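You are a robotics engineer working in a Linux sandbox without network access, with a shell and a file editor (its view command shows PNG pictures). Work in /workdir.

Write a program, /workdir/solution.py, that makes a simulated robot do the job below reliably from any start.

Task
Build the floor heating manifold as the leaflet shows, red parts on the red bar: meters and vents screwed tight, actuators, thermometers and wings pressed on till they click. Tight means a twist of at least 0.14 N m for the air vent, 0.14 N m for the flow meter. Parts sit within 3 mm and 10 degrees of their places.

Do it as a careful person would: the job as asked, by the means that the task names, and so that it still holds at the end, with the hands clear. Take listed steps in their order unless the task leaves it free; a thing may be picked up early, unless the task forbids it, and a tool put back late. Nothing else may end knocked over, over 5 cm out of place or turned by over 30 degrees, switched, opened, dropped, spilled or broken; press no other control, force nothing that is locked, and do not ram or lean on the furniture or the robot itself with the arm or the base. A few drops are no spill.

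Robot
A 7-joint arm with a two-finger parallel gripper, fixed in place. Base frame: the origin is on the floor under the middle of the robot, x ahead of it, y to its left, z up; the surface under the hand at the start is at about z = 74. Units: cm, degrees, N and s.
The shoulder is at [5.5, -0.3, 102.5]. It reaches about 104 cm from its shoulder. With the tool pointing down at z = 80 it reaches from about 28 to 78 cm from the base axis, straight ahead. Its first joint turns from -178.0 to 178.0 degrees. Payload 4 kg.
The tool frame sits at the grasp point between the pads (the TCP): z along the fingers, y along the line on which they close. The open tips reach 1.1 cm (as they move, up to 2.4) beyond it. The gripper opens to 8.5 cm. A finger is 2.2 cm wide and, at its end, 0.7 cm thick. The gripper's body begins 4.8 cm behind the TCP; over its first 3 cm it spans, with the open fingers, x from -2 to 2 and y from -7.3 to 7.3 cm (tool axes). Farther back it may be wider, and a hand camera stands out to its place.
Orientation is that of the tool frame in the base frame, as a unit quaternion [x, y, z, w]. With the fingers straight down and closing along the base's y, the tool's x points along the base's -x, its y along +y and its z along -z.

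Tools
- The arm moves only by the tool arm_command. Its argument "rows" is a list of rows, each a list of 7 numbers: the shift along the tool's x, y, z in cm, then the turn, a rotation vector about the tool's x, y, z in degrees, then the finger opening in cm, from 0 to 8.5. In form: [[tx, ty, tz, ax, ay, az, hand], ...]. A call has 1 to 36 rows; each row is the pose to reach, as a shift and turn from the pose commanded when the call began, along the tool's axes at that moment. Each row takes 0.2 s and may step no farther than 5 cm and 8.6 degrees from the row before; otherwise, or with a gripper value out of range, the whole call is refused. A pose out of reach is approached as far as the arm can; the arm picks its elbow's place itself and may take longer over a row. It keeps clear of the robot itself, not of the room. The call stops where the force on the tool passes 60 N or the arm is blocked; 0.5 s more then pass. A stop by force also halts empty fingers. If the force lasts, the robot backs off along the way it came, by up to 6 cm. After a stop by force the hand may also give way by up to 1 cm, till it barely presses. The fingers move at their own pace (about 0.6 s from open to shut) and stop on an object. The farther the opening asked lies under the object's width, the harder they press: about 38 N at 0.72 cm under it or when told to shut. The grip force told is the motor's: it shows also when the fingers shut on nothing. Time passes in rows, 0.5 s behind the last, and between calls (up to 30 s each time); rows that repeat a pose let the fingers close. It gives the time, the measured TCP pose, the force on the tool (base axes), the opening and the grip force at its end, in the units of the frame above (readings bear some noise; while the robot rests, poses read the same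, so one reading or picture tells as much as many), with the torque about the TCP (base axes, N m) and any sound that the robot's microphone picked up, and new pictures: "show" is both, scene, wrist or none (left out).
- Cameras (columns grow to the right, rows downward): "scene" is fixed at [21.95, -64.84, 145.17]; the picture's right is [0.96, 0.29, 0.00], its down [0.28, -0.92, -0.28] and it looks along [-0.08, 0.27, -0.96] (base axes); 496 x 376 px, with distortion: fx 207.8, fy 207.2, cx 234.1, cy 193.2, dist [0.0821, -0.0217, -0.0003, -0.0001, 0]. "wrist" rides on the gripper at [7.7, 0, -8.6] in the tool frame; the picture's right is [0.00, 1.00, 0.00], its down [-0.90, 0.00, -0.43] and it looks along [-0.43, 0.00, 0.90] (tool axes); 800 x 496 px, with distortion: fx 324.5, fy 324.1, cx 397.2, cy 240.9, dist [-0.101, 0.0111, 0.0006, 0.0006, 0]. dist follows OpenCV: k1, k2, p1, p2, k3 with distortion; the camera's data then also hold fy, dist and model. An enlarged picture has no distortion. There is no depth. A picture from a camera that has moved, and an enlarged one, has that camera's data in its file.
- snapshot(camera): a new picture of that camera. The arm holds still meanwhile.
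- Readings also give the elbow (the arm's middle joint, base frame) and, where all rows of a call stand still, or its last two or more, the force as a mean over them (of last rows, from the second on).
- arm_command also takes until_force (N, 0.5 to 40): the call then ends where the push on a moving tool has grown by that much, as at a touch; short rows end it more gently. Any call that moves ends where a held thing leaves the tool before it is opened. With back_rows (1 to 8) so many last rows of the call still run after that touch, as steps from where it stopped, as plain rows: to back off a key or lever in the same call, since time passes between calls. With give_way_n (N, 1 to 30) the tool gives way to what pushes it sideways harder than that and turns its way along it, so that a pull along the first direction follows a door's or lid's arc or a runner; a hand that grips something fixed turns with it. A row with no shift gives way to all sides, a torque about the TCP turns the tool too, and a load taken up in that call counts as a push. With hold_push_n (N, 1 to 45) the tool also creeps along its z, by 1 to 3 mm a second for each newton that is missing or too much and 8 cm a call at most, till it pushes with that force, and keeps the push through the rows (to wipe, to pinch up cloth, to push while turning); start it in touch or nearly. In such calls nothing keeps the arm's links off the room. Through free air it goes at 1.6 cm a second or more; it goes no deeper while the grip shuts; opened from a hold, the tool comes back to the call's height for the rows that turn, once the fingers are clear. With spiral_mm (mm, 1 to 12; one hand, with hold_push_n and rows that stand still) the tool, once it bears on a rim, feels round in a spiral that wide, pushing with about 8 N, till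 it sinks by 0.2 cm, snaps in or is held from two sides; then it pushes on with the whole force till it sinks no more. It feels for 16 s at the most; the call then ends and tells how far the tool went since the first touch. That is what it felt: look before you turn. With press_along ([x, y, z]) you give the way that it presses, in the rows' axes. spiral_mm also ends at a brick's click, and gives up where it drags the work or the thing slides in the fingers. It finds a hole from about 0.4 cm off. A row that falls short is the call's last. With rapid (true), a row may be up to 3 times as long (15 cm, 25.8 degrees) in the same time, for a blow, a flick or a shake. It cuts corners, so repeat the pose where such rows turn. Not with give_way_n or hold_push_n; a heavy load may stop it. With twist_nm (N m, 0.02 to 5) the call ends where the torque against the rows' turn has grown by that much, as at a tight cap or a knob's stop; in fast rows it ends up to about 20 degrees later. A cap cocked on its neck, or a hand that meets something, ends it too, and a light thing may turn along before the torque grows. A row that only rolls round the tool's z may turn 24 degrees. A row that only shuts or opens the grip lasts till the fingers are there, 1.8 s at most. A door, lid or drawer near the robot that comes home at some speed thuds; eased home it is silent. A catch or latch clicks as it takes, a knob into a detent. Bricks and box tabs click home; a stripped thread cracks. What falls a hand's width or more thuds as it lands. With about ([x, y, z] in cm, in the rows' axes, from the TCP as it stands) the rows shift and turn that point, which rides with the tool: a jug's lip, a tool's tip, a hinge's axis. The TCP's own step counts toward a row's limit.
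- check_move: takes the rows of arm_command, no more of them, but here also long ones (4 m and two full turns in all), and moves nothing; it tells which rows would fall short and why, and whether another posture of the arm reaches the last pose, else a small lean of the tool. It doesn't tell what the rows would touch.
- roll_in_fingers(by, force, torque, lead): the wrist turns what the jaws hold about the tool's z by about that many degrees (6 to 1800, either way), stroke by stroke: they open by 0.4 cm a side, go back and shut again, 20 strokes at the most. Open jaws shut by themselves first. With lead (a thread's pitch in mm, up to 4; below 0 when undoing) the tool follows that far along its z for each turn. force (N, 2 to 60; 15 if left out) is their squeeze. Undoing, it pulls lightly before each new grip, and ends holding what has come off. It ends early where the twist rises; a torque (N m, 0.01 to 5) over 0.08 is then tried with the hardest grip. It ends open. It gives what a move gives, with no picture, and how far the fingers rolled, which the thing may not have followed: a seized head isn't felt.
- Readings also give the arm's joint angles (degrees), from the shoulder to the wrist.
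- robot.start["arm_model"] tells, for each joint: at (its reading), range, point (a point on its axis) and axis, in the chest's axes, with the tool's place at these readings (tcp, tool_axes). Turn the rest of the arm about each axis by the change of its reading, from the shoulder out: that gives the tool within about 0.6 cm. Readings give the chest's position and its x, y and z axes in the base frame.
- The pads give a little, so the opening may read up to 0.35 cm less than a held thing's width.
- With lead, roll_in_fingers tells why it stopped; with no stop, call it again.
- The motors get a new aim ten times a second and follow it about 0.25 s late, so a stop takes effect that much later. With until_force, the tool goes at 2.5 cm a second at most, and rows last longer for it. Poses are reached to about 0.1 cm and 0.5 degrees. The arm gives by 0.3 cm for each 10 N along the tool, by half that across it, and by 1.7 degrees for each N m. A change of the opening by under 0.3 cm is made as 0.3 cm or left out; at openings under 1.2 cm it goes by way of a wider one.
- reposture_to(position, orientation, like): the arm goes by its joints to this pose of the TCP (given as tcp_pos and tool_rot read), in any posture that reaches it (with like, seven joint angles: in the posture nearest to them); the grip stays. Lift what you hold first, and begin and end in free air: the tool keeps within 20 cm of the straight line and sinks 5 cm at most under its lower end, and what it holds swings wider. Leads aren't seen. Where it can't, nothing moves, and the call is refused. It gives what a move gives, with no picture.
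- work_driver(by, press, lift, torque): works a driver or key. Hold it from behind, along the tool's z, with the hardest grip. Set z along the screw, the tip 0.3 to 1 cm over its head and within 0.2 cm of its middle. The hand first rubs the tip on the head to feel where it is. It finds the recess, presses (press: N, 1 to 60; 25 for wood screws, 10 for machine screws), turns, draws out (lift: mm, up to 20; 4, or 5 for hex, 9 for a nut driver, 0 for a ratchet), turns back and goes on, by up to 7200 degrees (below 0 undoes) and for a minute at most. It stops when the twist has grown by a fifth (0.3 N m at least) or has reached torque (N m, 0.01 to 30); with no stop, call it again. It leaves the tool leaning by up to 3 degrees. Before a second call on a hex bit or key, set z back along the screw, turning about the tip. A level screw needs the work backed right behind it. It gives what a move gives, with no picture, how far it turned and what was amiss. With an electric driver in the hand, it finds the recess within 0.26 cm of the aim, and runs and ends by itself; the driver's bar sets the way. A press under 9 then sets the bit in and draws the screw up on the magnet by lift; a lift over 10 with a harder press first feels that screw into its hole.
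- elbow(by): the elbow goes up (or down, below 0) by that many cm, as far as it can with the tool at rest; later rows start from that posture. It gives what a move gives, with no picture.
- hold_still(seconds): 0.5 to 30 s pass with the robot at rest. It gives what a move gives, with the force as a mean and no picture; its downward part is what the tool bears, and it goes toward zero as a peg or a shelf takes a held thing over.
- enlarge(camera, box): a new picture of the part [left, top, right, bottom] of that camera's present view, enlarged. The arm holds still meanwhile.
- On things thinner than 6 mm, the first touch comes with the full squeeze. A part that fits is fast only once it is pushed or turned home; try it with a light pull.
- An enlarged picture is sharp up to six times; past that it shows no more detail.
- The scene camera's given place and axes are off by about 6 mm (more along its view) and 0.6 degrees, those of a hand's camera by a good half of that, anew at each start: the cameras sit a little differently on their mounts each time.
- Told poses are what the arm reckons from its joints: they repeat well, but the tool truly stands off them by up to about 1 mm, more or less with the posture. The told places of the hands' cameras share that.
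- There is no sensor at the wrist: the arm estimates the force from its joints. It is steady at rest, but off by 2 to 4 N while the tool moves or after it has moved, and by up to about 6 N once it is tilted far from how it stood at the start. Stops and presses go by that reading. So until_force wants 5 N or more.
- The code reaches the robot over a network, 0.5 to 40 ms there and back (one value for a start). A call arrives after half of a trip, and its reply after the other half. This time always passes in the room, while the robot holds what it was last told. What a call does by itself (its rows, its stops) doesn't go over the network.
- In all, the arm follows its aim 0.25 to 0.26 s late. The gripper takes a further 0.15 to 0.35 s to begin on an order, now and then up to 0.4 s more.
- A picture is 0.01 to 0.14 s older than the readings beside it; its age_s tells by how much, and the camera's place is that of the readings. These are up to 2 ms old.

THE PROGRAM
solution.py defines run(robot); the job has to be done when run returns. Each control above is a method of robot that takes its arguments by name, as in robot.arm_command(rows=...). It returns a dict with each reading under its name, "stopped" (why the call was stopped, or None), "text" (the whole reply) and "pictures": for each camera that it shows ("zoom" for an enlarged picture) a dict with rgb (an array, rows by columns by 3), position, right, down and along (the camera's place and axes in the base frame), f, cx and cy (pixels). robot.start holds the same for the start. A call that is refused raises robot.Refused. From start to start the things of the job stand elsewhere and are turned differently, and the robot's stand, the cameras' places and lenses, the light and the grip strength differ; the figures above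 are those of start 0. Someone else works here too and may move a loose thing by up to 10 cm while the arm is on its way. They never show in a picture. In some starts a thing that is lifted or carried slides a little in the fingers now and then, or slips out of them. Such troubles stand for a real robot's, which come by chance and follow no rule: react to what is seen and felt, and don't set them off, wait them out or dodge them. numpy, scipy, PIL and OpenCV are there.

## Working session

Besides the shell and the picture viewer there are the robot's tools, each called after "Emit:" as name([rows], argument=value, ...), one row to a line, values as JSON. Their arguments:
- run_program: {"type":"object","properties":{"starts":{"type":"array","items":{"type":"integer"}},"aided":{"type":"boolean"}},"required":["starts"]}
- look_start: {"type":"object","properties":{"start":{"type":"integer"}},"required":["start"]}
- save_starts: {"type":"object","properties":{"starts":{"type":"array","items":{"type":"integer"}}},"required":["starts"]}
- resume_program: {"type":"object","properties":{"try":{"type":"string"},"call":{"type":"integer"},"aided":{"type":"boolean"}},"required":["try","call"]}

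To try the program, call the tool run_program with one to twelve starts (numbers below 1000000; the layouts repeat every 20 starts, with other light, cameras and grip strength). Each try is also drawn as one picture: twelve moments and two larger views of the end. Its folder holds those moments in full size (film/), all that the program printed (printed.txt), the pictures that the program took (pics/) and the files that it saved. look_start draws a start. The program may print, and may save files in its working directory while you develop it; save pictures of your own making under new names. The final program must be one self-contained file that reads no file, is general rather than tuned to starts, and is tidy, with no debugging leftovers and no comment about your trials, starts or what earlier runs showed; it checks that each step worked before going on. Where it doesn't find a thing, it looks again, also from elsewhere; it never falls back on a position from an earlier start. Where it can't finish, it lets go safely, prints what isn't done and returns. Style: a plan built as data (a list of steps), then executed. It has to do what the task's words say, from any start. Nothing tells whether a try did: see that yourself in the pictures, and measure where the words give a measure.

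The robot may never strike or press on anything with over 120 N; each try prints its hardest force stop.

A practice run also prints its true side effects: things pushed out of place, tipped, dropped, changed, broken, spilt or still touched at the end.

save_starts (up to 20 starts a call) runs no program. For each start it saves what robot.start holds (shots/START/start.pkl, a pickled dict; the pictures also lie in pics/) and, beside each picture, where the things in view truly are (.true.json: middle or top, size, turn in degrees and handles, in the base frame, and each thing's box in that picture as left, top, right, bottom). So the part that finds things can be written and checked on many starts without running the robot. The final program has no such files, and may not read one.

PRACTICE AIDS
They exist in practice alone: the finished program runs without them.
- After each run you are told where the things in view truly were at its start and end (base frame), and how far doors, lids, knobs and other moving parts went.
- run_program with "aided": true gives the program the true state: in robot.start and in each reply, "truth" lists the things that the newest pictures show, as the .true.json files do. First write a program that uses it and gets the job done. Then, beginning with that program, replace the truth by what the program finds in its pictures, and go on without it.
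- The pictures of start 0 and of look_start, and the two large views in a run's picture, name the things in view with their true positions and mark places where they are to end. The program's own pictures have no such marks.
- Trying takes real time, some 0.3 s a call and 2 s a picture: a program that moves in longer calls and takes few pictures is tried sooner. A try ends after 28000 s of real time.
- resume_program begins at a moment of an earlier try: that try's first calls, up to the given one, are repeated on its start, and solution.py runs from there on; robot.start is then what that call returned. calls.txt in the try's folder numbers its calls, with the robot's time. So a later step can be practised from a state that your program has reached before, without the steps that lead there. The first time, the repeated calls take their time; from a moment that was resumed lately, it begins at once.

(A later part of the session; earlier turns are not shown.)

```bash
cd /workdir; cat dev/src/30_vision.py
```

```text
# ---------------------------------------------------------------------------------------------
# Pictures: colour evidence, outline fitting and searching
# ---------------------------------------------------------------------------------------------

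def ramp(x, zero, one):
    return np.clip((x - zero) / (one - zero), 0, 1)


def tones(rgb):
    """Logarithmic redness, yellowness and brightness of each pixel."""
    r, g, b = np.moveaxis(np.log(cv2.GaussianBlur(rgb.astype(np.float32), (0, 0), 0.7) + 8), -1, 0)
    return r - g, g - b, np.maximum(r, g)


def table_tint(views):
    """The commonest wood-like redness and yellowness: the table's, in the present light."""
    us, vs = np.arange(0.0, 0.34, 0.01), np.arange(0.14, 0.46, 0.01)
    counts = sum(np.histogram2d(*[tone.ravel() for tone in tones(view.rgb)[:2]], [us, vs])[0]
                 for view in views)
    i, j = np.unravel_index(gaussian_filter(counts, 1.5).argmax(), counts.shape)
    return us[i] + 0.005, vs[j] + 0.005


def camera_pose(picture):
    axes = np.array([picture["right"], picture["down"], picture["along"]]).T
    return make_pose(Rotation.from_matrix(axes).as_matrix(), picture["position"])


class View:
    """An enlarged picture with its camera; `eye` holds the corrections that all views share."""

    def __init__(self, picture, eye, fingers):
        self.rgb, self.told, self.eye, self.fingers = picture["rgb"], camera_pose(picture), eye, fingers
        self.focal, self.middle = picture["f"], np.array([picture["cx"], picture["cy"]])
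        self.size = np.array(self.rgb.shape[1::-1])

    @property
    def pose(self):
        return self.told @ self.eye.mount

    @property
    def origin(self):
        return self.pose[:3, 3]

    def pixels(self, seen):
        """Pixel places of points given in the camera's frame."""
        return self.middle + self.focal * seen[..., :2] / np.maximum(seen[..., 2:], 1e-3)

    def project(self, points):
        return self.pixels(apply(inverse(self.pose), points))

    def rays(self, pixels):
        flat = (pixels - self.middle) / self.focal
        return unit(np.c_[flat, np.ones(len(flat))] @ self.pose[:3, :3].T)

    def within(self, pixels, border=2):
        return ((pixels >= border) & (pixels <= self.size - 1 - border)).all(-1)

    def shows(self, point, border):
        """Whether a point lies well inside the picture, and not behind the fingers."""
        hidden = cast([self.fingers], self.origin, unit(point - self.origin)[None])[2][0] == 0
        return self.within(self.project(point), border) and not hidden

    def read(self, image, pixels):
        pixels = np.clip(pixels, -9, 9999).astype(np.float32)
        return cv2.remap(image, pixels[..., 0], pixels[..., 1], cv2.INTER_LINEAR,
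                         borderMode=cv2.BORDER_REPLICATE)

    def balanced(self):
        u, v, light = tones(self.rgb)
        return u - self.eye.tint[0], v - self.eye.tint[1], light - np.percentile(light[::4, ::4], 65)

    @cached_property
    def votes(self):
        """For each colour and pixel: from -100 (surely not) to 100 (surely that colour)."""
        u, v, light = self.balanced()
        red = np.minimum(ramp(u - v, 0.3, 0.6), ramp(v, 0.1, 0.0))
        blue = ramp(-u - v, 0.6, 0.95)
        brass = np.minimum(ramp(v - 1.2 * u, 0.06, 0.22), ramp(v, 0.02, 0.16))
        dark = np.minimum(ramp(light, -0.5, -0.9), 1 - np.maximum(np.maximum(red, blue), brass))
        grey = np.minimum(ramp(v, -0.06, -0.16), 1 - blue)
        white = np.minimum(np.minimum(ramp(v, -0.08, -0.2), 1 - np.maximum(red, blue)), 1 - dark)
        wood = 1 - np.max([red, blue, brass, dark, grey], 0)
        glare = np.minimum(ramp(light, -0.15, 0.05), np.maximum(white, ramp(v - u, 0.06, 0.16)))
        burnt = ramp(cv2.blur(self.rgb[..., :2].min(-1), (3, 3)).astype(np.float32), 232, 244)
        brass = np.max([brass, 0.56 * glare, 0.51 * burnt], 0)
        shares = [wood, red, blue, brass, white, np.maximum(grey, 0.6 * dark), np.maximum(dark, 0.4 * grey),
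                  0.42 + 0.14 * grey]
        votes = np.zeros((UNSEEN + 1, *u.shape), np.int8)
        votes[:UNSEEN, 1:-1, 1:-1] = 200 * np.array(shares)[:, 1:-1, 1:-1] - 100
        votes[:, self.covered([self.fingers], 0.15)] = 0
        return votes

    def covered(self, bodies, margin=0.0):
        """The pixels that these bodies cover, their wooden pieces left out."""
        mask = np.zeros(self.rgb.shape[:2], np.uint8)
        for body in bodies:
            into_view = inverse(self.pose) @ body.pose
            for piece, points in zip(body.shape.pieces, body.shape.hulls):
                seen = apply(into_view, points)
                seen = seen[seen[:, 2] > 2]
                if len(seen) > 2 and piece.colour != WOOD:
                    rim = cv2.convexHull(np.clip(self.pixels(seen), -9000, 9000).round().astype(np.int32))
                    cv2.fillConvexPoly(mask, rim, 1)
                    width = 2 * margin * self.focal / np.median(seen[:, 2])
                    cv2.polylines(mask, [rim], True, 1, int(np.clip(width, 1, 99)))
        return mask > 0


@dataclass
class Eye:
    """What is learnt about the hand camera: its true seat on the hand and the light's tint."""
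    mount: np.ndarray
    tint: tuple = (0.16, 0.28)


class Outline:
    """The visible colour borders of some bodies in a view, and the picture's edges near them."""
    SAMPLES = 49

    def __init__(self, view, bodies, others, reach, step=None):
        self.view = view
        scene = [*bodies, *others, view.fingers]
        points, tangents = [], []
        for body in bodies:
            eye = apply(inverse(body.pose), view.origin)
            for piece in body.shape.pieces:
                for line, along in piece.lines(eye, step or body.shape.grain):
                    points.append(apply(body.pose, line))
                    tangents.append(along @ body.pose[:3, :3].T)
        points, tangents = np.vstack(points), np.vstack(tangents)
        pixels = view.project(points)
        shown = view.within(pixels, 5)
        points, tangents, pixels = points[shown], tangents[shown], pixels[shown]
        depth = np.linalg.norm(points - view.origin, axis=1)
        run = view.project(points + 0.01 * tangents) - pixels
        normals = unit(run) @ [[0, 1], [-1, 0]]
        scale = view.focal / depth
        aside = 0.05 * scale[:, None] * normals
        far, colour, _ = cast(scene, view.origin,
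                              view.rays(np.vstack([pixels, pixels - aside, pixels + aside])))
        far, (_, before, after) = far[:len(points)], colour.reshape(3, -1)
        keep = ((far > depth - 0.08) & (before != after) & (np.maximum(before, after) < UNSEEN)
                & (np.linalg.norm(run, axis=1) > 0.003 * scale))
        self.points, self.pixels, self.normals = points[keep], pixels[keep], normals[keep]
        self.scale, self.colours = scale[keep], (before[keep], after[keep])
        span = max(reach * np.median(self.scale), 4.0) if keep.any() else 4.0
        self.offsets = np.linspace(-span, span, self.SAMPLES)
        self.strength = self.edge_strength() if keep.any() else np.zeros((0, self.SAMPLES))

    def edge_strength(self):
        """Along each normal: how sharply the colour changes, the more if in the expected way."""
        view, pitch = self.view, self.offsets[1] - self.offsets[0]
        line = self.pixels[:, None] + self.offsets[:, None] * self.normals[:, None]
        along = 1.2 * self.normals[:, None, ::-1] * [1, -1]
        image = view.rgb.astype(np.float32)
        colour = sum(view.read(image, line + k * along) for k in (-1, 0, 1)) / 3
        blur = max(0.8 / pitch, 0.7)
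        change = np.linalg.norm(gaussian_filter1d(colour, blur, 1, order=1, mode="nearest"), axis=2)
        change *= max(1.3 / pitch, 1.0) / (np.median(colour, (1, 2))[:, None] + 40)

        def votes(colours, side):
            at = line + side * max(2.0, pitch) * self.normals[:, None]
            x, y = np.moveaxis(np.clip(at.round(), 0, view.size - 1).astype(int), -1, 0)
            return view.votes[colours[:, None], y, x] / 200

        before, after = self.colours
        expected = np.maximum(votes(before, -1) - votes(before, 1), votes(after, 1) - votes(after, -1))
        return change * (0.3 + 0.7 * gaussian_filter1d(np.clip(expected, 0, 1), 2 * blur, 1))

    def misses(self, motion, mount):
        """How far, in pixels along the normals, the moved borders lie from where they were."""
        seen = apply(inverse(self.view.pose @ mount) @ motion, self.points)
        return ((self.view.pixels(seen) - self.pixels) * self.normals).sum(1)

    def edges(self, expected, width):
        """The best edge near each expected offset, and its weight."""
        rows = np.arange(len(expected))
        peaks = np.zeros_like(self.strength)
        middle = self.strength[:, 1:-1]
        peaks[:, 1:-1] = middle * ((middle >= self.strength[:, :-2]) & (middle > self.strength[:, 2:]))
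        peaks = peaks / (peaks + 0.12) * np.exp(-0.5 * ((self.offsets - expected[:, None]) / width) ** 2)
        best = np.clip(peaks.argmax(1), 1, self.SAMPLES - 2)
        a, b, c = (self.strength[rows, best + k] for k in (-1, 0, 1))
        between = np.clip(0.5 * (a - c) / (a - 2 * b + c - 1e-9), -0.5, 0.5)
        weight = ramp(b, 0.008, 0.05) * (peaks[rows, best] > 0)
        return self.offsets[best] + between * (self.offsets[1] - self.offsets[0]), weight


def match(outlines, move, spread, prior=None):
    """The parameters for which `move` (a motion and a camera shift) lays outlines on their edges.

    Returns them with the share of the outline that has found an edge.
    """
    spread = np.asarray(spread, float)
    prior = np.zeros(len(spread)) if prior is None else prior
    outlines = [outline for outline in outlines if len(outline.points)]
    if not outlines:
        return prior, 0.0

    def misses(x):
        return np.concatenate([outline.misses(*move(x)) for outline in outlines])

    x = np.zeros(len(spread))
    slope = np.array([misses(1e-3 * row) for row in np.eye(len(x))]).T / 1e-3
    scale = np.concatenate([outline.scale for outline in outlines])
    span = np.concatenate([np.full(len(outline.points), outline.offsets[-1]) for outline in outlines])
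    ends = np.cumsum([len(outline.points) for outline in outlines])[:-1]
    noise = np.hypot(0.5, 0.012 * scale)
    for share in (0.7, 0.5, 0.35, 0.25, 0.18, 0.12, 0.12):
        now, width = misses(x), np.maximum(share * span, 2 * noise)
        found = [outline.edges(part, wide[:, None])
                 for outline, part, wide in zip(outlines, np.split(now, ends), np.split(width, ends))]
        wanted, sure = (np.concatenate(column) for column in zip(*found))
        step = np.zeros(len(x))
        for _ in range(3):
            left = wanted - now - slope @ step
            weight = 0.2 * sure / noise ** 2 / (1 + (left / (0.5 * width)) ** 2) ** 2
            step = np.linalg.solve(slope.T @ (slope * weight[:, None]) + np.diag(spread ** -2),
                                   slope.T @ (weight * (wanted - now)) + (prior - x) / spread ** 2)
        x += step
    return x, float(np.mean((sure > 0.3) & (np.abs(left) < 2.5 * noise)))


FREE = np.array([1.0, 1.0, 1.0, 15.0, 15.0, 15.0])
LEVEL = np.array([1.0, 1.0, 0.01, 0.01, 0.01, 5.0])


def fit(views, bodies, others=(), spread=FREE, reaches=(0.4, 0.15), axes=np.eye(3), step=None):
    """Moves the bodies, as one, onto their edges; returns the share of outline that matched.

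    `spread` tells how far they may be off: shifts along, and turns about, the given axes.
    """
    frame = make_pose(axes, bodies[0].centre)
    total, share = np.zeros(6), 0.0

    def move(x):
        return frame @ twist(total + x) @ inverse(frame @ twist(total)), np.eye(4)

    for reach in reaches:
        outlines = [Outline(view, bodies, others, reach, step) for view in views]
        x, share = match(outlines, move, spread, -total)
        motion = move(x)[0]
        total = total + x
        for body in bodies:
            body.pose = motion @ body.pose
    return share


def support(views, votes, shape, poses, step):
    """For like poses of a shape: the votes for its colours, and the most that there could be."""
    poses = poses.reshape(-1, 4, 4)
    got, most = np.zeros((2, len(poses)))
    for view, ballot in zip(views, votes):
        into_view = (inverse(view.pose) @ poses).astype(np.float32)
        centres = into_view[:, :3, :3] @ shape.centre + into_view[:, :3, 3]
        toward = -unit((centres[:, None] @ into_view[:, :3, :3])[:, 0])
        points, colours, form = shape.sprite(toward.mean(0), step)
        x, y, z = np.moveaxis(into_view[:, :3, :3] @ points.T + into_view[:, :3, 3:], 1, 0)
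        z = np.float32(view.focal) / np.maximum(z, 1)
        x = np.clip(x * z + np.float32(view.middle[0] + 0.5), 0, view.size[0] - 1).astype(np.int32)
        y = np.clip(y * z + np.float32(view.middle[1] + 0.5), 0, view.size[1] - 1).astype(np.int32)
        cast_votes = ballot[colours, y, x]
        area = np.sqrt((toward @ form * toward).sum(1)) * (view.focal / np.maximum(centres[:, 2], 1)) ** 2
        got += area * cast_votes.sum(1) / 100
        most += area * np.count_nonzero(cast_votes, axis=1)
    return got, most


def settle(views, votes, body, spread, step, table=None, rounds=8):
    """Moves a body to where its colours get the most votes; returns them and their share."""
    draws = np.random.default_rng(0).normal(size=(rounds, 80, 6))
    draws[:, 0] = 0
    scatter = np.diag(np.square(spread) + 1e-9)
    for draw in draws:
        frame, x = shift(body.centre), draw @ np.linalg.cholesky(scatter).T
        poses = frame @ twist(x) @ inverse(frame) @ body.pose
        score, most = support(views, votes, body.shape, poses, step)
        if table is not None:
            foot = (poses[:, 2, :3] @ body.shape.hull.T).min(1) + poses[:, 2, 3] - table
            score = score - 0.3 * most * np.maximum(np.maximum(-foot, foot - 1.5), 0)
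        best = x[np.argsort(-score)[:10]]
        body.pose = frame @ twist(best.mean(0)) @ inverse(frame) @ body.pose
        scatter = 0.35 * scatter + 0.65 * best.T @ best / len(best)
    score, most = support(views, votes, body.shape, body.pose, step)
    return score[0], score[0] / max(most[0], 1)


def votes_without(views, bodies, margin=0.2):
    """The views' votes, with none cast where these bodies show."""
    return [np.where(view.covered(bodies, margin), np.int8(0), view.votes) for view in views]


def calibrate(views, manifold, table, doubt):
    """Finds the camera's true seat, and the manifold's pose, from several views of it."""
    eye, start = views[0].eye, manifold.pose
    marks = np.array([(x, y, 7.7) for x in (FIRST_PORT, 0, END_PORT) for y in (-BAR, BAR)])
    seen = []
    for view in views:
        alone = Body(MANIFOLD, start)
        settle([view], [view.votes], alone, [0.7, 0.7, 0.7, 0.5, 0.5, 2], 0.4)
        fit([view], [alone], spread=[1, 1, 1, 1, 1, 2], step=0.4)
        seen.append(view.project(apply(alone.pose, marks)))
    spread = np.array([2, 2, doubt, 5, 0.5, 0.5, 0.8, 0.6, 0.6, 0.6])

    def move(x):
        frame = shift(manifold.centre)
        return frame @ twist(np.r_[x[:3], 0, 0, x[3]]) @ inverse(frame), twist(x[4:])

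    def prior():
        return np.r_[0, 0, table - manifold.pose[2, 3], 0, -untwist(eye.mount)]

    def adopt(x):
        motion, seat = move(x)
        manifold.pose, eye.mount = motion @ manifold.pose, eye.mount @ seat

    def misses(x):
        motion, seat = move(x)
        return np.concatenate([(x - prior()) / spread] + [
            (view.pixels(apply(inverse(view.pose @ seat) @ motion @ start, marks)) - pixels).ravel()
            for view, pixels in zip(views, seen)])

    adopt(least_squares(misses, np.zeros(10), loss="soft_l1").x)
    for reach in (0.25, 0.12):
        x, share = match([Outline(view, [manifold], [], reach) for view in views], move, spread, prior())
        adopt(x)
    return share
```

```bash
cd /workdir; cat dev/src/35_search.py dev/src/40_kin.py
```

```text
def disc(radius):
    return cv2.getStructuringElement(cv2.MORPH_ELLIPSE, (2 * radius + 1, 2 * radius + 1))


def ground_grid(centre, half, step, height):
    ticks = np.arange(-half, half + step / 2, step)
    x, y = np.meshgrid(centre[0] + ticks, centre[1] + ticks, indexing="ij")
    return np.stack([x, y, np.full_like(x, height)], -1)


def ground_map(views, images, grid):
    """The mean of what the views' images show at the grid's points; zeros count as unseen."""
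    total, count = np.zeros((2, *grid.shape[:2]))
    for view, image in zip(views, images):
        pixels = view.project(grid)
        value = view.read(image.astype(np.float32), pixels) * view.within(pixels)
        total, count = total + value, count + (value != 0)
    return total / np.maximum(count, 1), count


def coloured_places(views, votes, colour, grid, least=-40):
    """The grid's points at which the views show this colour."""
    mean, count = ground_map(views, [ballot[colour] for ballot in votes], grid)
    return grid[(mean > least) & (count > 0)]


def scan(views, votes, shape, attitudes, places, step, keep, apart):
    """The best-supported poses among all attitudes at all places, unlike each other."""
    if not len(places):
        return []
    scores = np.zeros((len(attitudes), len(places)))
    tiles = np.unique((places - places.min(0)) // 35, axis=0, return_inverse=True)[1].ravel()
    for tile in (tiles == index for index in range(tiles.max() + 1)):
        for row, attitude in zip(scores, attitudes):
            got, most = support(views, votes, shape, shift(places[tile]) @ attitude, step)
            row[tile] = got + 0.25 * most
    centres = places + np.array([apply(attitude, shape.centre) for attitude in attitudes])[:, None]
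    bodies = []
    while len(bodies) < keep and scores.max() > 0:
        a, p = np.unravel_index(scores.argmax(), scores.shape)
        bodies.append(Body(shape, shift(places[p]) @ attitudes[a]))
        alike = np.array([np.abs(other - attitudes[a])[:3, :3].max() < 0.75 for other in attitudes])
        scores[alike[:, None] & (np.linalg.norm(centres - centres[a, p], axis=-1) < apart)] = 0
    return bodies


def rate_upright(views, votes, body, others, step):
    """Fits a guess at a thing that stands on the table; returns its merit and matched share."""
    settle(views, votes, body, [1.2 * step, 1.2 * step, 0, 0, 0, 4], step / 2)
    share = fit(views, [body], others, LEVEL, (step, step / 2), step=step)
    got, most = support(views, votes, body.shape, body.pose, step / 2)
    return share * (got[0] + 0.25 * most[0]), share, body


def best_rated(ratings, least):
    _, share, body = max(ratings, key=lambda rating: rating[0], default=(0, 0, None))
    return body if share > least else None


def find_manifold(views, table):
    """Finds the bare manifold in one of the views, going out from its blue band."""
    band, ratings = np.array([-7.7, BAR, 6.8]), []
    attitudes = [turn(UP, yaw) @ shift(-band) for yaw in range(0, 360, 6)]
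    for view in views:
        grid = ground_grid(view.origin, 45, 0.7, table + band[2])
        places = coloured_places([view], [view.votes], BLUE, grid, 0)
        ratings += [rate_upright([view], [view.votes], guess, [], 0.6)
                    for guess in scan([view], [view.votes], MANIFOLD, attitudes, places, 0.8, 2, 3)]
    return best_rated(ratings, 0.45)


def find_leaflet(views, manifold):
    """Finds the leaflet's stand, somewhere beyond the manifold."""
    votes = votes_without(views, [manifold])
    for ballot in votes:
        paper = cv2.morphologyEx(ballot[WHITE].astype(np.int16), cv2.MORPH_CLOSE, np.ones((21, 21)))
        ballot[WHITE] = np.where(ballot[WHITE] != 0, paper, 0)
    places = ground_grid(manifold.centre, 48, 3, manifold.pose[2, 3]).reshape(-1, 3)
    places = places[np.hypot(*places[:, :2].T) > np.hypot(*manifold.centre[:2]) + 8]
    attitudes = [turn(UP, heading(manifold.centre) + yaw) for yaw in range(-70, 71, 10)]
    return best_rated([rate_upright(views, votes, guess, [manifold], 2)
                       for guess in scan(views, votes, LEAFLET, attitudes, places, 3, 8, 8)], 0.4)


def find_rag(views, others, table):
    """Points on the table that an orange cloth covers in every view."""
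    images = []
    for view in views:
        u, v, _ = view.balanced()
        orange = (u > 0.3) & (v > 0.05) & (v < u + 0.1)
        images.append(np.where(view.covered([*others, view.fingers]), 0, np.where(orange, 1, -1)))
    grid = ground_grid((25, 0), 100, 1, table + 3)
    cloth = cv2.morphologyEx((ground_map(views, images, grid)[0] > 0.3).astype(np.uint8),
                             cv2.MORPH_OPEN, np.ones((3, 3)))
    return grid[cv2.dilate(cloth, np.ones((3, 3))) > 0]


def edge_map(views, others, grid):
    """The edges on a level plane, as complex numbers with twice the angle of their normals."""
    total, count = np.zeros(grid.shape[:2], np.complex64), np.zeros(grid.shape[:2], np.uint8)
    for view in views:
        pixels = np.array([view.project(row) for row in grid], np.float32)
        hidden = view.read(view.covered([*others, view.fingers], 0.6).astype(np.uint8), pixels)
        seen = view.within(pixels, 4) & (hidden == 0)
        image = np.log(view.read(cv2.GaussianBlur(view.rgb, (0, 0), 0.6), pixels).astype(np.float32) + 30)
        edge = sum(((cv2.Sobel(band, -1, 0, 1) + 1j * cv2.Sobel(band, -1, 1, 0)) / 8) ** 2
                   for band in cv2.split(image)) / 3
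        size = np.sqrt(np.abs(edge)) + 1e-6
        total += seen * edge / size / (size + 0.03)
        count += seen
    return total / np.maximum(count, 1)


def tray_lines(colour):
    """Points (as complex numbers) and normals of a tray's rim and of its holders' tops."""
    rim, holders = [], []
    for inset in (0, RIM_WIDTH):
        x, y = TRAY_HALF - inset
        corners = np.array([x + 1j * y, 1j * y - x, -x - 1j * y, x - 1j * y])
        rim += [(a + t * (b - a), 1j * (b - a) / abs(b - a))
                for a, b in zip(corners, np.roll(corners, 1)) for t in np.linspace(0.03, 0.97, 25)]
    for x, y in HOLDERS[colour]:
        holders += [(x + 1j * y + radius * out, out) for radius in (0.87, 1.5)
                    for out in np.exp(2j * np.pi * np.arange(16) / 16)]
    return np.array(rim).T, np.array(holders).T


def find_tray(views, colour, others, centre, half, table):
    """Finds a tray by its rim and its holders; returns it with the strength of the match."""
    step = 0.2
    grid = ground_grid(centre, half + 20, step, table + TRAY_RIM)
    edges, corner = edge_map(views, others, grid), complex(*grid[0, 0, :2])
    blurred = gaussian_filter(edges, 2).astype(np.complex64)
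    rim, holders = tray_lines(colour)

    def strength(image, lines, tries):
        spin = np.exp(1j * np.radians(tries[:, 2:]))
        at = (tries[:, :1] + 1j * tries[:, 1:2] + spin * lines[0] - corner) / step
        i, j = (np.clip(np.rint(part), 0, len(image) - 1).astype(int) for part in (at.real, at.imag))
        return (image[i, j] / (spin * lines[1]) ** 2).real.mean(1)

    guesses, coarse = [], blurred[::3, ::3]
    for yaw in range(0, 180, 3):
        spin, kernel = np.exp(1j * np.radians(yaw)), np.zeros((65, 65), np.complex64)
        at = spin * rim[0] / (3 * step) + 32.5 * (1 + 1j)
        np.add.at(kernel, (at.real.astype(int), at.imag.astype(int)), (spin * rim[1]) ** 2)
        score = sum(cv2.filter2D(part(coarse).copy(), -1, part(kernel).copy(),
                                 borderType=cv2.BORDER_CONSTANT) for part in (np.real, np.imag))
        peaks = np.argwhere((score == cv2.dilate(score, np.ones((15, 15)))) & (score > 0.6 * score.max()))
        guesses += [(score[i, j], *grid[3 * i, 3 * j, :2], yaw) for i, j in peaks]
    rated, draws = [], np.random.default_rng(0).normal(size=(8, 60, 3))
    for _, x, y, yaw in sorted(guesses, reverse=True)[:10]:
        for guess in ([x, y, yaw + quarter] for quarter in (0, 180)):
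            for draw, spread in zip(draws, np.geomspace(0.4, 0.05, len(draws))):
                tries = guess + draw * spread * [1, 1, 4]
                score = strength(edges, rim, tries) + strength(edges, holders, tries)
                guess = tries[np.argsort(-score)[:6]].mean(0)
            rated.append((strength(edges, rim, guess[None])[0] * strength(edges, holders, guess[None])[0],
                          *guess))
    score, x, y, yaw = max(rated, default=(0, 0, 0, 0))
    return Body(TRAY[colour], shift([x, y, table]) @ turn(UP, yaw)), np.sqrt(max(score, 0))


def rest_ups(kind, top=EY):
    """For each way of resting, the part's upward direction; a round part is rolled `top` up."""
    azimuths = [heading(top)] if kind.round else (80, 100, -80, -100)
    return [np.sin(np.radians(tilt)) * level(azimuth) + np.cos(np.radians(tilt)) * UP
            for tilt in kind.rests for azimuth in (azimuths if tilt % 180 else [0])]


def foot(body):
    return apply(body.pose, body.shape.hull)[:, 2].min()


def rested(part, up, floor):
    """The part, turned about its middle till `up` points upward, and set on a floor."""
    now = part.pose[:3, :3] @ up
    axis = unit(np.cross(now, UP) + 1e-9 * EX)
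    pose = shift(part.centre) @ turn(axis, angle_between(now, UP)) @ shift(-part.centre) @ part.pose
    return Part(part.shape, raised(pose, floor - foot(Body(part.shape, pose))), part.kind)


def let_down(part, others, table):
    """The part, moved up or down till it lies on the table or on the low things under it."""
    points = apply(part.pose, part.shape.skin[::9])
    starts = (points + 0.25 * unit((part.centre - points) * [1, 1, 0])) * [1, 1, 0] + (table + 3) * UP
    things = [thing for thing in others if not isinstance(thing, Part)]
    depths = np.minimum(cast(things, starts, np.tile(-UP, (len(starts), 1)))[0], 3)
    return Part(part.shape, raised(part.pose, (table + 3 - depths - points[:, 2]).max()), part.kind)


def resting_attitudes(kind):
    """The ways in which a part may rest, each with its middle over the origin."""
    centred = Part(kind.shape, shift(-kind.shape.centre), kind)
    return [turn(UP, yaw) @ rested(centred, up, 0).pose for up in rest_ups(kind) if up[1] >= 0
            for yaw in (range(0, 360, 24) if abs(up[2]) < 0.99 else range(0, 1 if kind.round else 180, 26))]


def guess_parts(views, votes, kind, count, grid, table, least):
    """Likely poses of a kind of part around the patches of its colour, with their votes."""
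    patches = [cv2.dilate((ballot[kind.colour] > least).astype(np.uint8), np.ones((9, 9))) + 1
               for ballot in votes]
    mask = np.any([ground_map(views, patches, grid + height * UP)[0] > 1.3
                   for height in np.arange(1, kind.length + 0.5, 1.5)], 0)
    places = grid[cv2.dilate(mask.astype(np.uint8), disc(2)) > 0]
    parts = [Part(kind.shape, body.pose, kind) for body in
             scan(views, votes, kind.shape, resting_attitudes(kind), places, 0.45, 4 * count + 8, 2)]
    return [(settle(views, votes, part, [0.45, 0.45, 0.35, 9, 9, 10], 0.3, table)[0], part) for part in parts]


def find_parts(views, wanted, others, centre, half, table):
    """Finds loose parts near a place; `wanted` tells how many of each kind there can be."""
    votes, found, wanted = votes_without(views, others), [], dict(wanted)
    grid = ground_grid(centre, half, 0.8, table + 0.4)
    for least in (40, 20):
        guesses = [guess for kind, count in wanted.items() if count > 0
                   for guess in guess_parts(views, votes, kind, count, grid, table, least)]
        while guesses := sorted((guess for guess in guesses if guess[0] > 0 < wanted[guess[1].kind]),
                                key=lambda guess: guess[0]):
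            score, best = guesses.pop()
            rivals = [part for votes_for, part in guesses[::-1]
                      if votes_for > 0.8 * score and np.linalg.norm(part.centre - best.centre) < 1.5]
            part = best_rated([rate_part(views, votes, guess, [*others, *found], table)
                               for guess in [best, *rivals[:2]]], 0.45)
            if part is not None:
                found.append(part)
                wanted[part.kind] -= 1
                for view, ballot in zip(views, votes):
                    covered = view.covered([part], 0.05)
                    ballot[:, covered] = np.minimum(ballot[:, covered], -10)
                guesses = [(support(views, votes, guess.shape, guess.pose, 0.3)[0][0], guess)
                           for _, guess in guesses]
    return found


def rate_part(views, votes, guess, others, table):
    """Fits a guess at a loose part, freely and as resting flat; returns merit, share and part."""
    def rate(part, spread, bonus):
        share = fit(views, [part], others, spread, (0.3, 0.15))
        got, most = (value[0] for value in support(views, votes, part.shape, part.pose, 0.15))
        return bonus * share * (got + 0.3 * most), share if got > 0.1 * most else 0, part

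    part = Part(guess.shape, guess.pose, guess.kind)
    settle(views, votes, part, [0.15, 0.15, 0.2, 4, 4, 4], 0.15, table)
    ratings = [rate(part, 0.5 * FREE, 1)]
    if part.kind is LOCKING_RING and part.tilt > 90:
        part.pose = part.pose @ shift(part.kind.length * UP) @ FLIP
    for up in rest_ups(part.kind, part.pose[2, :3]):
        if up[2] == 1 or angle_between(up, part.pose[2, :3]) < 45:
            flat = let_down(rested(part, up, table), others, table)
            ratings.append(rate(flat, [0.5, 0.5, 0.03, 0.1, 0.1, 8], 1.08))
    return max(ratings, key=lambda rating: rating[0])


# ---------------------------------------------------------------------------------------------
# Arm kinematics
# ---------------------------------------------------------------------------------------------

class Kinematics:
    """The arm's model, solved with the elbow straight up (third joint at zero)."""

    def __init__(self, start):
        model = start["arm_model"]
        chest = make_pose(np.array(start["chest axes"]).T, start["chest position"])
        self.zero = np.array(model["at"])
        self.limits = np.array(model["range"])
        self.points = apply(chest, model["point"])
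        self.axes = unit(np.array(model["axis"]) @ chest[:3, :3].T)
        axes = Rotation.from_matrix(np.array(model["tool_axes"]).T).as_matrix()
        self.tool = chest @ make_pose(axes, model["tcp"])
        tool, points, _ = self.forward(np.zeros(7))
        self.shoulder = np.r_[points[0, 0, :2], points[0, 1, 2]]
        self.upper, self.fore, self.hand = np.diff([*points[0, [1, 3, 5], 2], tool[0, 2, 3]])

    def forward(self, joints):
        """Tool poses, and the points and axes of the joints."""
        joints = np.atleast_2d(joints)
        pose = np.tile(np.eye(4), (len(joints), 1, 1))
        points, axes = np.zeros((2, len(joints), 7, 3))
        for j, (point, axis) in enumerate(zip(self.points, self.axes)):
            points[:, j] = pose[:, :3, :3] @ point + pose[:, :3, 3]
            axes[:, j] = pose[:, :3, :3] @ axis
            link = turn(axis, joints[:, j] - self.zero[j])
            link[:, :3, 3] = point - link[:, :3, :3] @ point
            pose = pose @ link
        return pose @ self.tool, points, axes

    def polish(self, poses, joints, rounds=8):
        """Joint angles near these that reach the poses, and their margins to the limits."""
        joints = np.array(np.atleast_2d(joints), float)
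        free = [0, 1, 3, 4, 5, 6]
        for _ in range(rounds):
            tool, points, axes = self.forward(joints)
            miss = np.hstack([(poses[..., :3, 3] - tool[:, :3, 3]) / 30,
                              np.cross(tool[:, :3, :3], poses[..., :3, :3], axis=-2).sum(-1) / 2])
            arms = np.cross(axes, tool[:, None, :3, 3] - points) / 30
            jac = np.concatenate([arms, axes], 2)[:, free]
            step = np.linalg.solve(jac @ jac.transpose(0, 2, 1) + 3e-4 * np.eye(6),
                                   jac @ miss[..., None])[..., 0]
            joints[:, free] += np.degrees(np.clip(step, -0.5, 0.5))
        margin = np.minimum(joints - self.limits[:, 0], self.limits[:, 1] - joints)
        margin[:, 3] = np.minimum(margin[:, 3], joints[:, 3] - 12)
        return joints, np.where(np.abs(miss).max(1) < 4e-3, margin.min(1), -99.0)

    def solve(self, poses):
        """Both wrist postures for each pose: joints (n, 2, 7) and margins (n, 2)."""
        poses = poses.reshape(-1, 4, 4)
        wrist = poses[:, :3, 3] - self.hand * poses[:, :3, 2] - self.shoulder
        out, span = np.hypot(wrist[:, 0], wrist[:, 1]), np.linalg.norm(wrist, axis=1)
        bend = np.arccos(np.clip((span ** 2 - self.upper ** 2 - self.fore ** 2)
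                                 / (2 * self.upper * self.fore), -0.99, 0.99))
        joints = np.zeros((len(poses), 7))
        joints[:, 0] = heading(wrist)
        joints[:, 1] = np.degrees(np.arctan2(out, wrist[:, 2]) - np.arctan2(
            self.fore * np.sin(bend), self.upper + self.fore * np.cos(bend)))
        joints[:, 3] = np.degrees(bend)
        _, _, axes = self.forward(joints)
        along, across = -axes[:, 4], axes[:, 5]
        ahead = np.cross(across, along)
        z = poses[:, :3, 2]
        joints[:, 4] = -np.degrees(np.arctan2((z * across).sum(1), (z * ahead).sum(1)))
        joints[:, 5] = angle_between(z, along)
        tool = self.forward(joints)[0]
        joints[:, 6] = -heading((poses[:, None, :3, 0] @ tool[:, :3, :3])[:, 0])
        flipped = joints * [1, 1, 1, 1, 1, -1, 1] + [0, 0, 0, 0, 180, 0, 180]
        both = wrap(np.stack([joints, flipped], 1)).reshape(-1, 7)
        both, margin = self.polish(np.repeat(poses, 2, 0), both)
        return both.reshape(-1, 2, 7), margin.reshape(-1, 2)

    def headroom(self, joints, relief):
        """How far the wrist and the forearm are above the things under them."""
        points = self.forward(joints)[1]
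        arm = points[:, 5:6] + np.linspace(0, 1, 5)[:, None] * (points[:, 3:4] - points[:, 5:6])
        return (arm[..., 2] - relief.top(arm, 7.0)).min(1) - 7

    def postures(self, poses, relief, rise=0.0, sweep=0.0):
        """Both postures for each pose, with their costs; infinite for those that cannot be used.

        The tool must also be able to rise from there, and to roll by `sweep` either way.
        """
        joints, margins = self.solve(poses)
        joints, margins = joints.reshape(-1, 7), margins.ravel()
        if rise:
            higher, room = self.polish(np.repeat(raised(poses, rise), 2, 0), joints)
            margins = np.minimum(margins, room) - 99 * (np.abs(higher - joints).max(1) > 35)
        margins = np.minimum(margins, self.limits[6, 1] - np.abs(joints[:, 6]) - sweep)
        usable = (margins > 4) & (self.headroom(joints, relief) > 0.5)
        costs = (3 * ramp(margins, 20, 4) + 4 * ramp(joints[:, 5], 25, 5)
                 + (joints[:, 4] / 90) ** 2 + (joints[:, 6] / 160) ** 2)
        return joints.reshape(-1, 2, 7), np.where(usable, costs, np.inf).reshape(-1, 2)
```

```bash
cd /workdir; cat dev/src/45_relief.py
```

```text
# ---------------------------------------------------------------------------------------------
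# Free space and grasps. The hand always comes and leaves straight from above.
# ---------------------------------------------------------------------------------------------

class Relief:
    """The heights of the things on a floor, as seen from above."""
    STEP = 0.125

    def __init__(self, points, floor):
        self.corner = points[:, :2].min(0) - 10
        cells = ((points[:, :2] - self.corner) / self.STEP).astype(int)
        self.heights = np.full((cells.max(0) + 84) // 4 * 4, floor, np.float32)
        np.maximum.at(self.heights, tuple(cells.T), points[:, 2].astype(np.float32))
        self.widened = {}

    def top(self, points, margin):
        """The highest thing within the margin of each point's plumb line."""
        pool = 1 if margin < 1 else 4
        if margin not in self.widened:
            pooled = self.heights.reshape(len(self.heights) // pool, pool, -1, pool).max((1, 3))
            self.widened[margin] = cv2.dilate(pooled, disc(round(margin / self.STEP / pool)))
        heights = self.widened[margin]
        i, j = (np.clip((points[..., k] - self.corner[k]) / (self.STEP * pool), 0, size - 1).astype(np.int32)
                for k, size in enumerate(heights.shape))
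        return heights[i, j]

    def headroom(self, poses, points, margin):
        """For each pose: how far these points of the hand could still sink."""
        room = np.zeros(len(poses))
        for start in range(0, len(poses), 200):
            placed = apply(poses[start:start + 200], points)
            room[start:start + 200] = (placed[..., 2] - self.top(placed, margin)).min(1)
        return room

    def grade(self, poses, width, opening):
        """How freely the hand fits at each pose: from 0 (not at all) to 3."""
        grades, alive = np.zeros(len(poses), int), np.arange(len(poses))
        pads, links, body = hand_points(opening)
        closing = shift((tip_reach(width) - tip_reach(opening)) * UP)
        for margins in CLEARANCES:
            for points, (beside, below) in zip((apply(closing, pads), links, body), margins):
                alive = alive[self.headroom(poses[alive], points, beside) > below]
            grades[alive] += 1
        return grades


SPARES = ((1.6, 0.0), (0.8, 0.3))
CLEARANCES = (((0.125, 0.04), (0.25, 0.2), (1.0, 0.6)),
              ((0.25, 0.18), (0.5, 0.5), (1.5, 1.0)),
              ((0.5, 0.25), (1.0, 1.0), (2.5, 2.0)))


@lru_cache(maxsize=64)
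def hand_points(opening):
    """Points on the pads, on the links and on the body of the hand, in the tool frame."""
    return [np.vstack([piece.skin(step) for piece in pieces])
            for pieces, step in zip((*finger_pieces(opening), HAND_BODY), (0.45, 1.0, 1.8))]


def surface(bodies):
    return np.vstack([apply(body.pose, body.shape.skin) for body in bodies])


@dataclass(eq=False)
class Grasp:
    """The tool's pose in a part's frame, the part's width there, and the opening to come with."""
    pose: np.ndarray
    width: float
    opening: float
    cost: float


def pad_hold(poses, width, contacts):
    """How well the pads cover the points of contact, for tool poses in the part's frame."""
    x, _, z = np.moveaxis(apply(inverse(poses), contacts), -1, 0)
    inset = np.minimum(1.1 - np.abs(x), tip_reach(width) - z)
    return np.minimum(inset.max(1), 0.6) + 0.3 * np.clip(inset / 0.3, 0, 1).mean(1)


def make_grasps(frames, width, contacts, depths, offsets):
    """Grasps about frames whose origin lies between the pads, with their costs."""
    slides = shift([[offset, 0, depth - tip_reach(width)] for depth in depths for offset in offsets])
    poses = (frames.reshape(-1, 1, 4, 4) @ slides).reshape(-1, 4, 4)
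    return [Grasp(pose, width, min(width + spare, 8.5), 8 * (0.9 - hold) + extra)
            for pose, hold in zip(poses, pad_hold(poses, width, contacts)) if hold > 0.2
            for spare, extra in SPARES]


def top_grasps(kind):
    """Grasps along the part's axis, by which it can be mounted."""
    grip = kind.grip
    azimuths = np.arange(0, 360, 10 if kind.round else 180)
    contacts = np.linspace(grip.low, grip.high, 9)[:, None] * UP
    rises = [rise for rise in (0, 0.3, 0.55) if kind.tip + rise < grip.high - 0.25]
    return make_grasps(turn(UP, azimuths) @ shift(kind.tip * UP) @ FLIP, grip.width, contacts,
                       [-rise for rise in rises], [0])


def side_grasps(part, pitches):
    """Grasps across the part's axis, with the hand pitched against that axis by these angles."""
    grip = part.kind.side_grip or part.kind.grip
    azimuths = heading(part.pose[2, :3]) + np.array([0, 180, 12, -12, 192, 168])
    if grip.azimuth is not None:
        fitting = [a for a in azimuths if abs(wrap(a - grip.azimuth, 180)) < 14]
        azimuths = np.array(fitting or [grip.azimuth, grip.azimuth + 180])
    elif part.tilt < 20:
        azimuths = np.arange(0, 360, 30)
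    middle, span = (grip.low + grip.high) / 2, grip.high - grip.low
    anchors = middle + span * np.array([0, 0.25, -0.25] if span > 1 else [0])
    frames = (turn(UP, azimuths)[:, None, None] @ shift(anchors[:, None] * UP)[:, None]
              @ turn(EY, pitches) @ FLIP).reshape(-1, 4, 4)
    frames = frames[angle_between((part.pose @ frames)[:, :3, 2], -UP) < 68]
    contacts = np.linspace(grip.low, grip.high, 9)[:, None] * UP
    return make_grasps(frames, grip.width, contacts, (0.3, 0.6), (0, 0.5, -0.5))


def pinches(part):
    """Grasps from above on any two facing sides of a part, however it lies."""
    cell, grasps = 0.15, []
    points, outward = apply(part.pose, part.shape.skin) - part.centre, heading(part.centre)
    for lean, yaw in product((0, 12, 24), range(0, 180, 12)):
        frame = hand_down(outward + 180, -lean) @ turn(UP, yaw)
        x, y, z = (points @ frame[:3, :3]).T
        corner = np.array([x.min() - 0.6, z.min() - 0.6])
        cells = ((np.c_[x, z] - corner) / cell).astype(int)
        sides = np.full((2, *cells.max(0) + 5), -9.0)
        for side, sign in zip(sides, (1, -1)):
            np.maximum.at(side, tuple(cells.T), sign * y)
        swept = np.maximum.accumulate(sides, 2)
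        faces = maximum_filter(swept, (1, 15, 1))
        facing = np.maximum.accumulate(maximum_filter(sides[0], 5) + sides[1], 1)
        facing = np.minimum(maximum_filter(facing, (11, 1)), maximum_filter(swept, (1, 11, 1)).sum(0))
        width = faces.sum(0)
        slack = [np.clip(width - np.roll(facing, by, 1), 0, 0.4) for by in (2, 4)]
        firm = (slack[0] < 0.1) & (width > 0.4) & (width < 7.4)
        for i, k in np.argwhere(firm & (np.cumsum(firm, 1) <= 5)):
            if i % 3 == 0:
                across, depth = corner + cell * np.array([i + 0.5, k + 1])
                middle, size = (faces[0, i, k] - faces[1, i, k]) / 2, round(width[i, k] * 5) / 5
                pose = (inverse(part.pose) @ shift(part.centre) @ frame
                        @ shift([across, middle, depth - tip_reach(size)]))
                cost = 20 * slack[0][i, k] + 6 * slack[1][i, k] + 0.6 * abs(across)
                grasps += [Grasp(pose @ half, size, min(size + spare, 8.5), cost + extra)
                           for half in turn(UP, [0, 180]) for spare, extra in SPARES]
    return grasps


def stance(kind, top, tilt):
    """A part's pose over the origin at this tilt, rolled so that its side `top` is up."""
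    up = np.sin(np.radians(tilt)) * level(heading(top)) + np.cos(np.radians(tilt)) * UP
    return rested(Part(kind.shape, shift(-kind.shape.centre), kind), up, 0).pose


def grade_grasps(relief, poses, grasps):
    """The relief's grades for grasps, each at its own pose."""
    grades = np.zeros(len(grasps), int)
    sizes = np.array([(grasp.width, grasp.opening) for grasp in grasps]).reshape(-1, 2)
    for size in np.unique(sizes, axis=0):
        some = (sizes == size).all(1)
        grades[some] = relief.grade(poses[some], *size)
    return grades


@dataclass(eq=False)
class Move:
    """A grasp, and the pose in which it is to leave the part."""
    part: Part
    grasp: Grasp
    goal: np.ndarray
    cost: float


class Planner:
    """Finds moves for one part among all that stands around it."""
    GRADE_COSTS = np.array([np.inf, 4.0, 1.5, 0.0])

    def __init__(self, kinematics, room, part):
        self.kinematics, self.room, self.part = kinematics, room, part
        self.without, self.around = room.relief(without=part), room.relief()

    @staticmethod
    def lean_costs(poses):
        return 10 * np.abs(poses[:, 2, 1]) + (angle_between(poses[:, :3, 2], -UP) / 45) ** 2

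    def tool_costs(self, relief, poses, grasps, sweep=0):
        """What it costs to have the hand at these poses; infinite where it cannot be."""
        grades = grade_grasps(relief, poses, grasps)
        for roll in np.linspace(-sweep, sweep, 6) if sweep else ():
            grades = np.minimum(grades, grade_grasps(relief, poses @ turn(UP, roll), grasps))
        costs = self.GRADE_COSTS[grades] + [grasp.cost for grasp in grasps]
        costs += self.lean_costs(poses)
        order, reach = np.argsort(costs)[:np.isfinite(costs).sum()], np.full(len(poses), np.inf)
        for batch in (order[start:start + 200] for start in range(0, len(order), 200)):
            reach[batch] = self.kinematics.postures(poses[batch], relief, HOVER, sweep)[1].min(1)
            if np.isfinite(reach).sum() > 100:
                break
        return costs + reach

    def picks(self, part, relief, grasps):
        """The grasps that are free at this part, cheapest first, with their full costs."""
        if not grasps:
            return []
        poses = part.pose @ np.array([grasp.pose for grasp in grasps])
        costs = self.tool_costs(relief, poses, grasps)
        costs += sum(4 * near(poses, failed, 0.8, 20) for failed in self.room.failed_grips)
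        return [replace(grasps[i], cost=costs[i]) for i in np.argsort(costs) if np.isfinite(costs[i])]

    def mount(self, step):
        """The best move from standing upright to the step's seat, or None."""
        part, seat = self.part, step.seat(self.room.manifold)
        picks = self.picks(part, self.around, top_grasps(part.kind))
        yaws = step.turns or range(0, 360, 15)
        if not step.turns:
            picks = first_of_each(picks, lambda grasp: round(grasp.pose[2, 3], 2))
        moves = [Move(part, grasp, seat @ turn(UP, yaw), 0) for grasp in picks for yaw in yaws]
        return self.cheapest(moves, self.without, step.sweep)

    def cheapest(self, moves, relief, sweep=0):
        """Rates where these moves end; returns the best, or None."""
        if not moves:
            return None
        spare = ROLL_RELEASE if sweep else RELEASE
        grasps = [replace(move.grasp, opening=move.grasp.width + spare) for move in moves]
        poses = np.array([move.goal @ move.grasp.pose for move in moves])
        costs = self.tool_costs(relief, poses, grasps, sweep) + [move.cost for move in moves]
        return replace(moves[costs.argmin()], cost=costs.min()) if np.isfinite(costs.min()) else None

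    def turning_grasps(self, part, tilt):
        """Side grasps with which the part could be brought to this tilt on a bare floor."""
        change = part.tilt - tilt
        pitches = tilt + (np.arange(30, 71, 5) if change > 70 else np.arange(0, 51, 10))
        grasps = side_grasps(part, np.unique(np.r_[pitches, -pitches]))
        bare = Relief(part.shape.skin if not tilt else np.zeros((1, 3)), 0)
        poses = np.array([(stance(part.kind, -grasp.pose[:3, 2], tilt) if tilt else np.eye(4)) @ grasp.pose
                          for grasp in grasps]).reshape(-1, 4, 4)
        costs = 0.5 * self.GRADE_COSTS[grade_grasps(bare, poses, grasps)] + self.lean_costs(poses)
        return [replace(grasp, cost=grasp.cost + cost) for grasp, cost in zip(grasps, costs) if cost < np.inf]

    @cached_property
    def spots(self):
        return self.room.free_spots(self.without, self.part)

    def set_downs(self, grasp, attitude):
        """Moves that leave the part in this attitude, turned any way, where there is room for it."""
        moves = [Move(self.part, grasp, shift(spot) @ turn(UP, yaw) @ attitude, cost)
                 for spot, cost in self.spots for yaw in range(0, 360, 20)]
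        goals = np.array([move.goal for move in moves]).reshape(-1, 4, 4)
        room = self.without.headroom(goals, self.part.shape.skin[::9], 0.5)
        return [move for move, above in zip(moves, room) if above > -0.1]

    def turn_up(self):
        """The best move that sets the part upright (on its side, if upside down), or None."""
        kind, tilt = self.part.kind, 90 if self.part.tilt > 135 else 0
        picks = self.picks(self.part, self.around, self.turning_grasps(self.part, tilt))
        return self.cheapest([move for grasp in first_of_each(picks, lambda g: round(g.pose[2, 0], 2))[:4]
                              for move in self.set_downs(grasp, stance(kind, -grasp.pose[:3, 2], tilt))],
                             self.without)

    def lay_aside(self):
        """The best move that lays the part, as it lies, where it can be turned up from, or None."""
        part, kind = self.part, self.part.kind
        up = min(rest_ups(kind, part.pose[2, :3]), key=lambda up: angle_between(up, part.pose[2, :3]))
        lying = rested(Part(kind.shape, shift(-part.centre) @ part.pose, kind), up, 0)
        as_it_is = raised(shift(-part.centre) @ part.pose, part.centre[2] - foot(part))
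        later = top_grasps(kind) if lying.tilt < 1 else self.turning_grasps(lying, 90 * (lying.tilt > 135))
        poses = lying.pose @ np.array([grasp.pose for grasp in later]).reshape(-1, 4, 4)
        costs = (self.GRADE_COSTS[grade_grasps(Relief(surface([lying]), 0), poses, later)]
                 + [grasp.cost for grasp in later] + self.lean_costs(poses))
        later = first_of_each([later[i] for i in np.argsort(costs) if costs[i] < np.inf],
                              lambda grasp: round(grasp.pose[2, 0], 2))[:3]
        picks = self.picks(part, self.around, pinches(part))
        for grasp in first_of_each(picks, lambda grasp: grasp.width)[:3] if later else ():
            moves = self.set_downs(grasp, as_it_is)
            landed = np.array([move.goal for move in moves]).reshape(-1, 4, 4) @ inverse(as_it_is) @ lying.pose
            then = np.min([self.tool_costs(self.without, landed @ next_grasp.pose, [next_grasp] * len(moves))
                           for next_grasp in later], 0)
            moves = [replace(move, cost=move.cost + cost) for move, cost in zip(moves, then)]
            if move := self.cheapest(moves, self.without):
                return move
        return None

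    def next_move(self, step):
        """The move that brings the part nearest to its seat, or None."""
        if self.part.tilt < 8 and (move := self.mount(step)):
            return move
        turning = self.turn_up()
        aside = None if turning and turning.cost < 12 else self.lay_aside()
        extras = ((turning, 20), (aside, 26 + 2 * step.moves))
        moves = [replace(move, cost=move.cost + extra) for move, extra in extras if move]
        return min(moves, key=lambda move: move.cost, default=None)


HOVER, RELEASE, ROLL_RELEASE = 6.0, 1.0, 1.3


def first_of_each(items, key):
    firsts = {}
    for item in items:
        firsts.setdefault(key(item), item)
    return list(firsts.values())


class Room:
    """What is known about the things on the table."""

    def __init__(self, table):
        self.table, self.manifold, self.leaflet = table, None, None
        self.trays, self.loose, self.mounted, self.rag = {}, [], [], np.zeros((0, 3))
        self.failed_grips = []

    def solids(self, without=None):
        """The things whose shapes and poses are known."""
        things = [self.manifold, self.leaflet, *self.trays.values(), *self.mounted, *self.loose]
        return [thing for thing in things if thing is not None and thing is not without]

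    def move_manifold(self, pose):
        motion = pose @ inverse(self.manifold.pose)
        for body in (self.manifold, *self.mounted):
            body.pose = motion @ body.pose

    def relief(self, without=None):
        """Everything that the hand has to keep clear of, the robot's own column included."""
        column = ground_grid((0, 0), 13, 0.5, 110).reshape(-1, 3)
        rag = (self.rag[:, None] + ground_grid((0, 0), 0.4, 0.2, 2).reshape(-1, 3)).reshape(-1, 3)
        return Relief(np.vstack([column[np.hypot(*column[:, :2].T) < 13], rag,
                                 *[surface([thing]) for thing in self.solids(without)]]), self.table)

    def free_spots(self, relief, part):
        """A few bare spots within easy reach, best in a tray and near the part, with their costs."""
        corners = np.vstack([apply(thing.pose, thing.shape.hull)[:, :2] for thing in
                             (self.manifold, self.leaflet, *self.trays.values())]).astype(np.float32)
        known = cv2.convexHull(corners)
        spots = ground_grid((0, 0), 70, 0.7, 0).reshape(-1, 3)
        spots = spots[np.abs(np.linalg.norm(spots, axis=1) - 54) < 15]
        spots[:, 2] = relief.top(spots, 0.125)
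        in_tray = np.abs(spots[:, 2] - self.table - TRAY_FLOOR) < 0.1
        free = ((in_tray | (spots[:, 2] < self.table + 0.1)) & (relief.top(spots, 2.0) < spots[:, 2] + 0.1)
                & (relief.top(spots, 4.0) < spots[:, 2] + 1.0))
        free[free] = [cv2.pointPolygonTest(known, tuple(spot[:2]), True) > 3 for spot in spots[free]]
        spots, in_tray = spots[free], in_tray[free]
        costs = 0.05 * np.linalg.norm(spots - part.centre, axis=1) + 3 * ~in_tray + sum(
            0.6 * (relief.top(spots, margin) > spots[:, 2] + height)
            for margin, height in ((2.5, 0.1), (3.0, 0.1), (4.0, 0.1), (7.0, 1.0)))
        chosen = []
        while len(chosen) < 8 and len(spots):
            chosen.append((spots[costs.argmin()], costs.min()))
            apart = np.linalg.norm(spots - chosen[-1][0], axis=1) > 5
            spots, costs = spots[apart], costs[apart]
        return chosen
```

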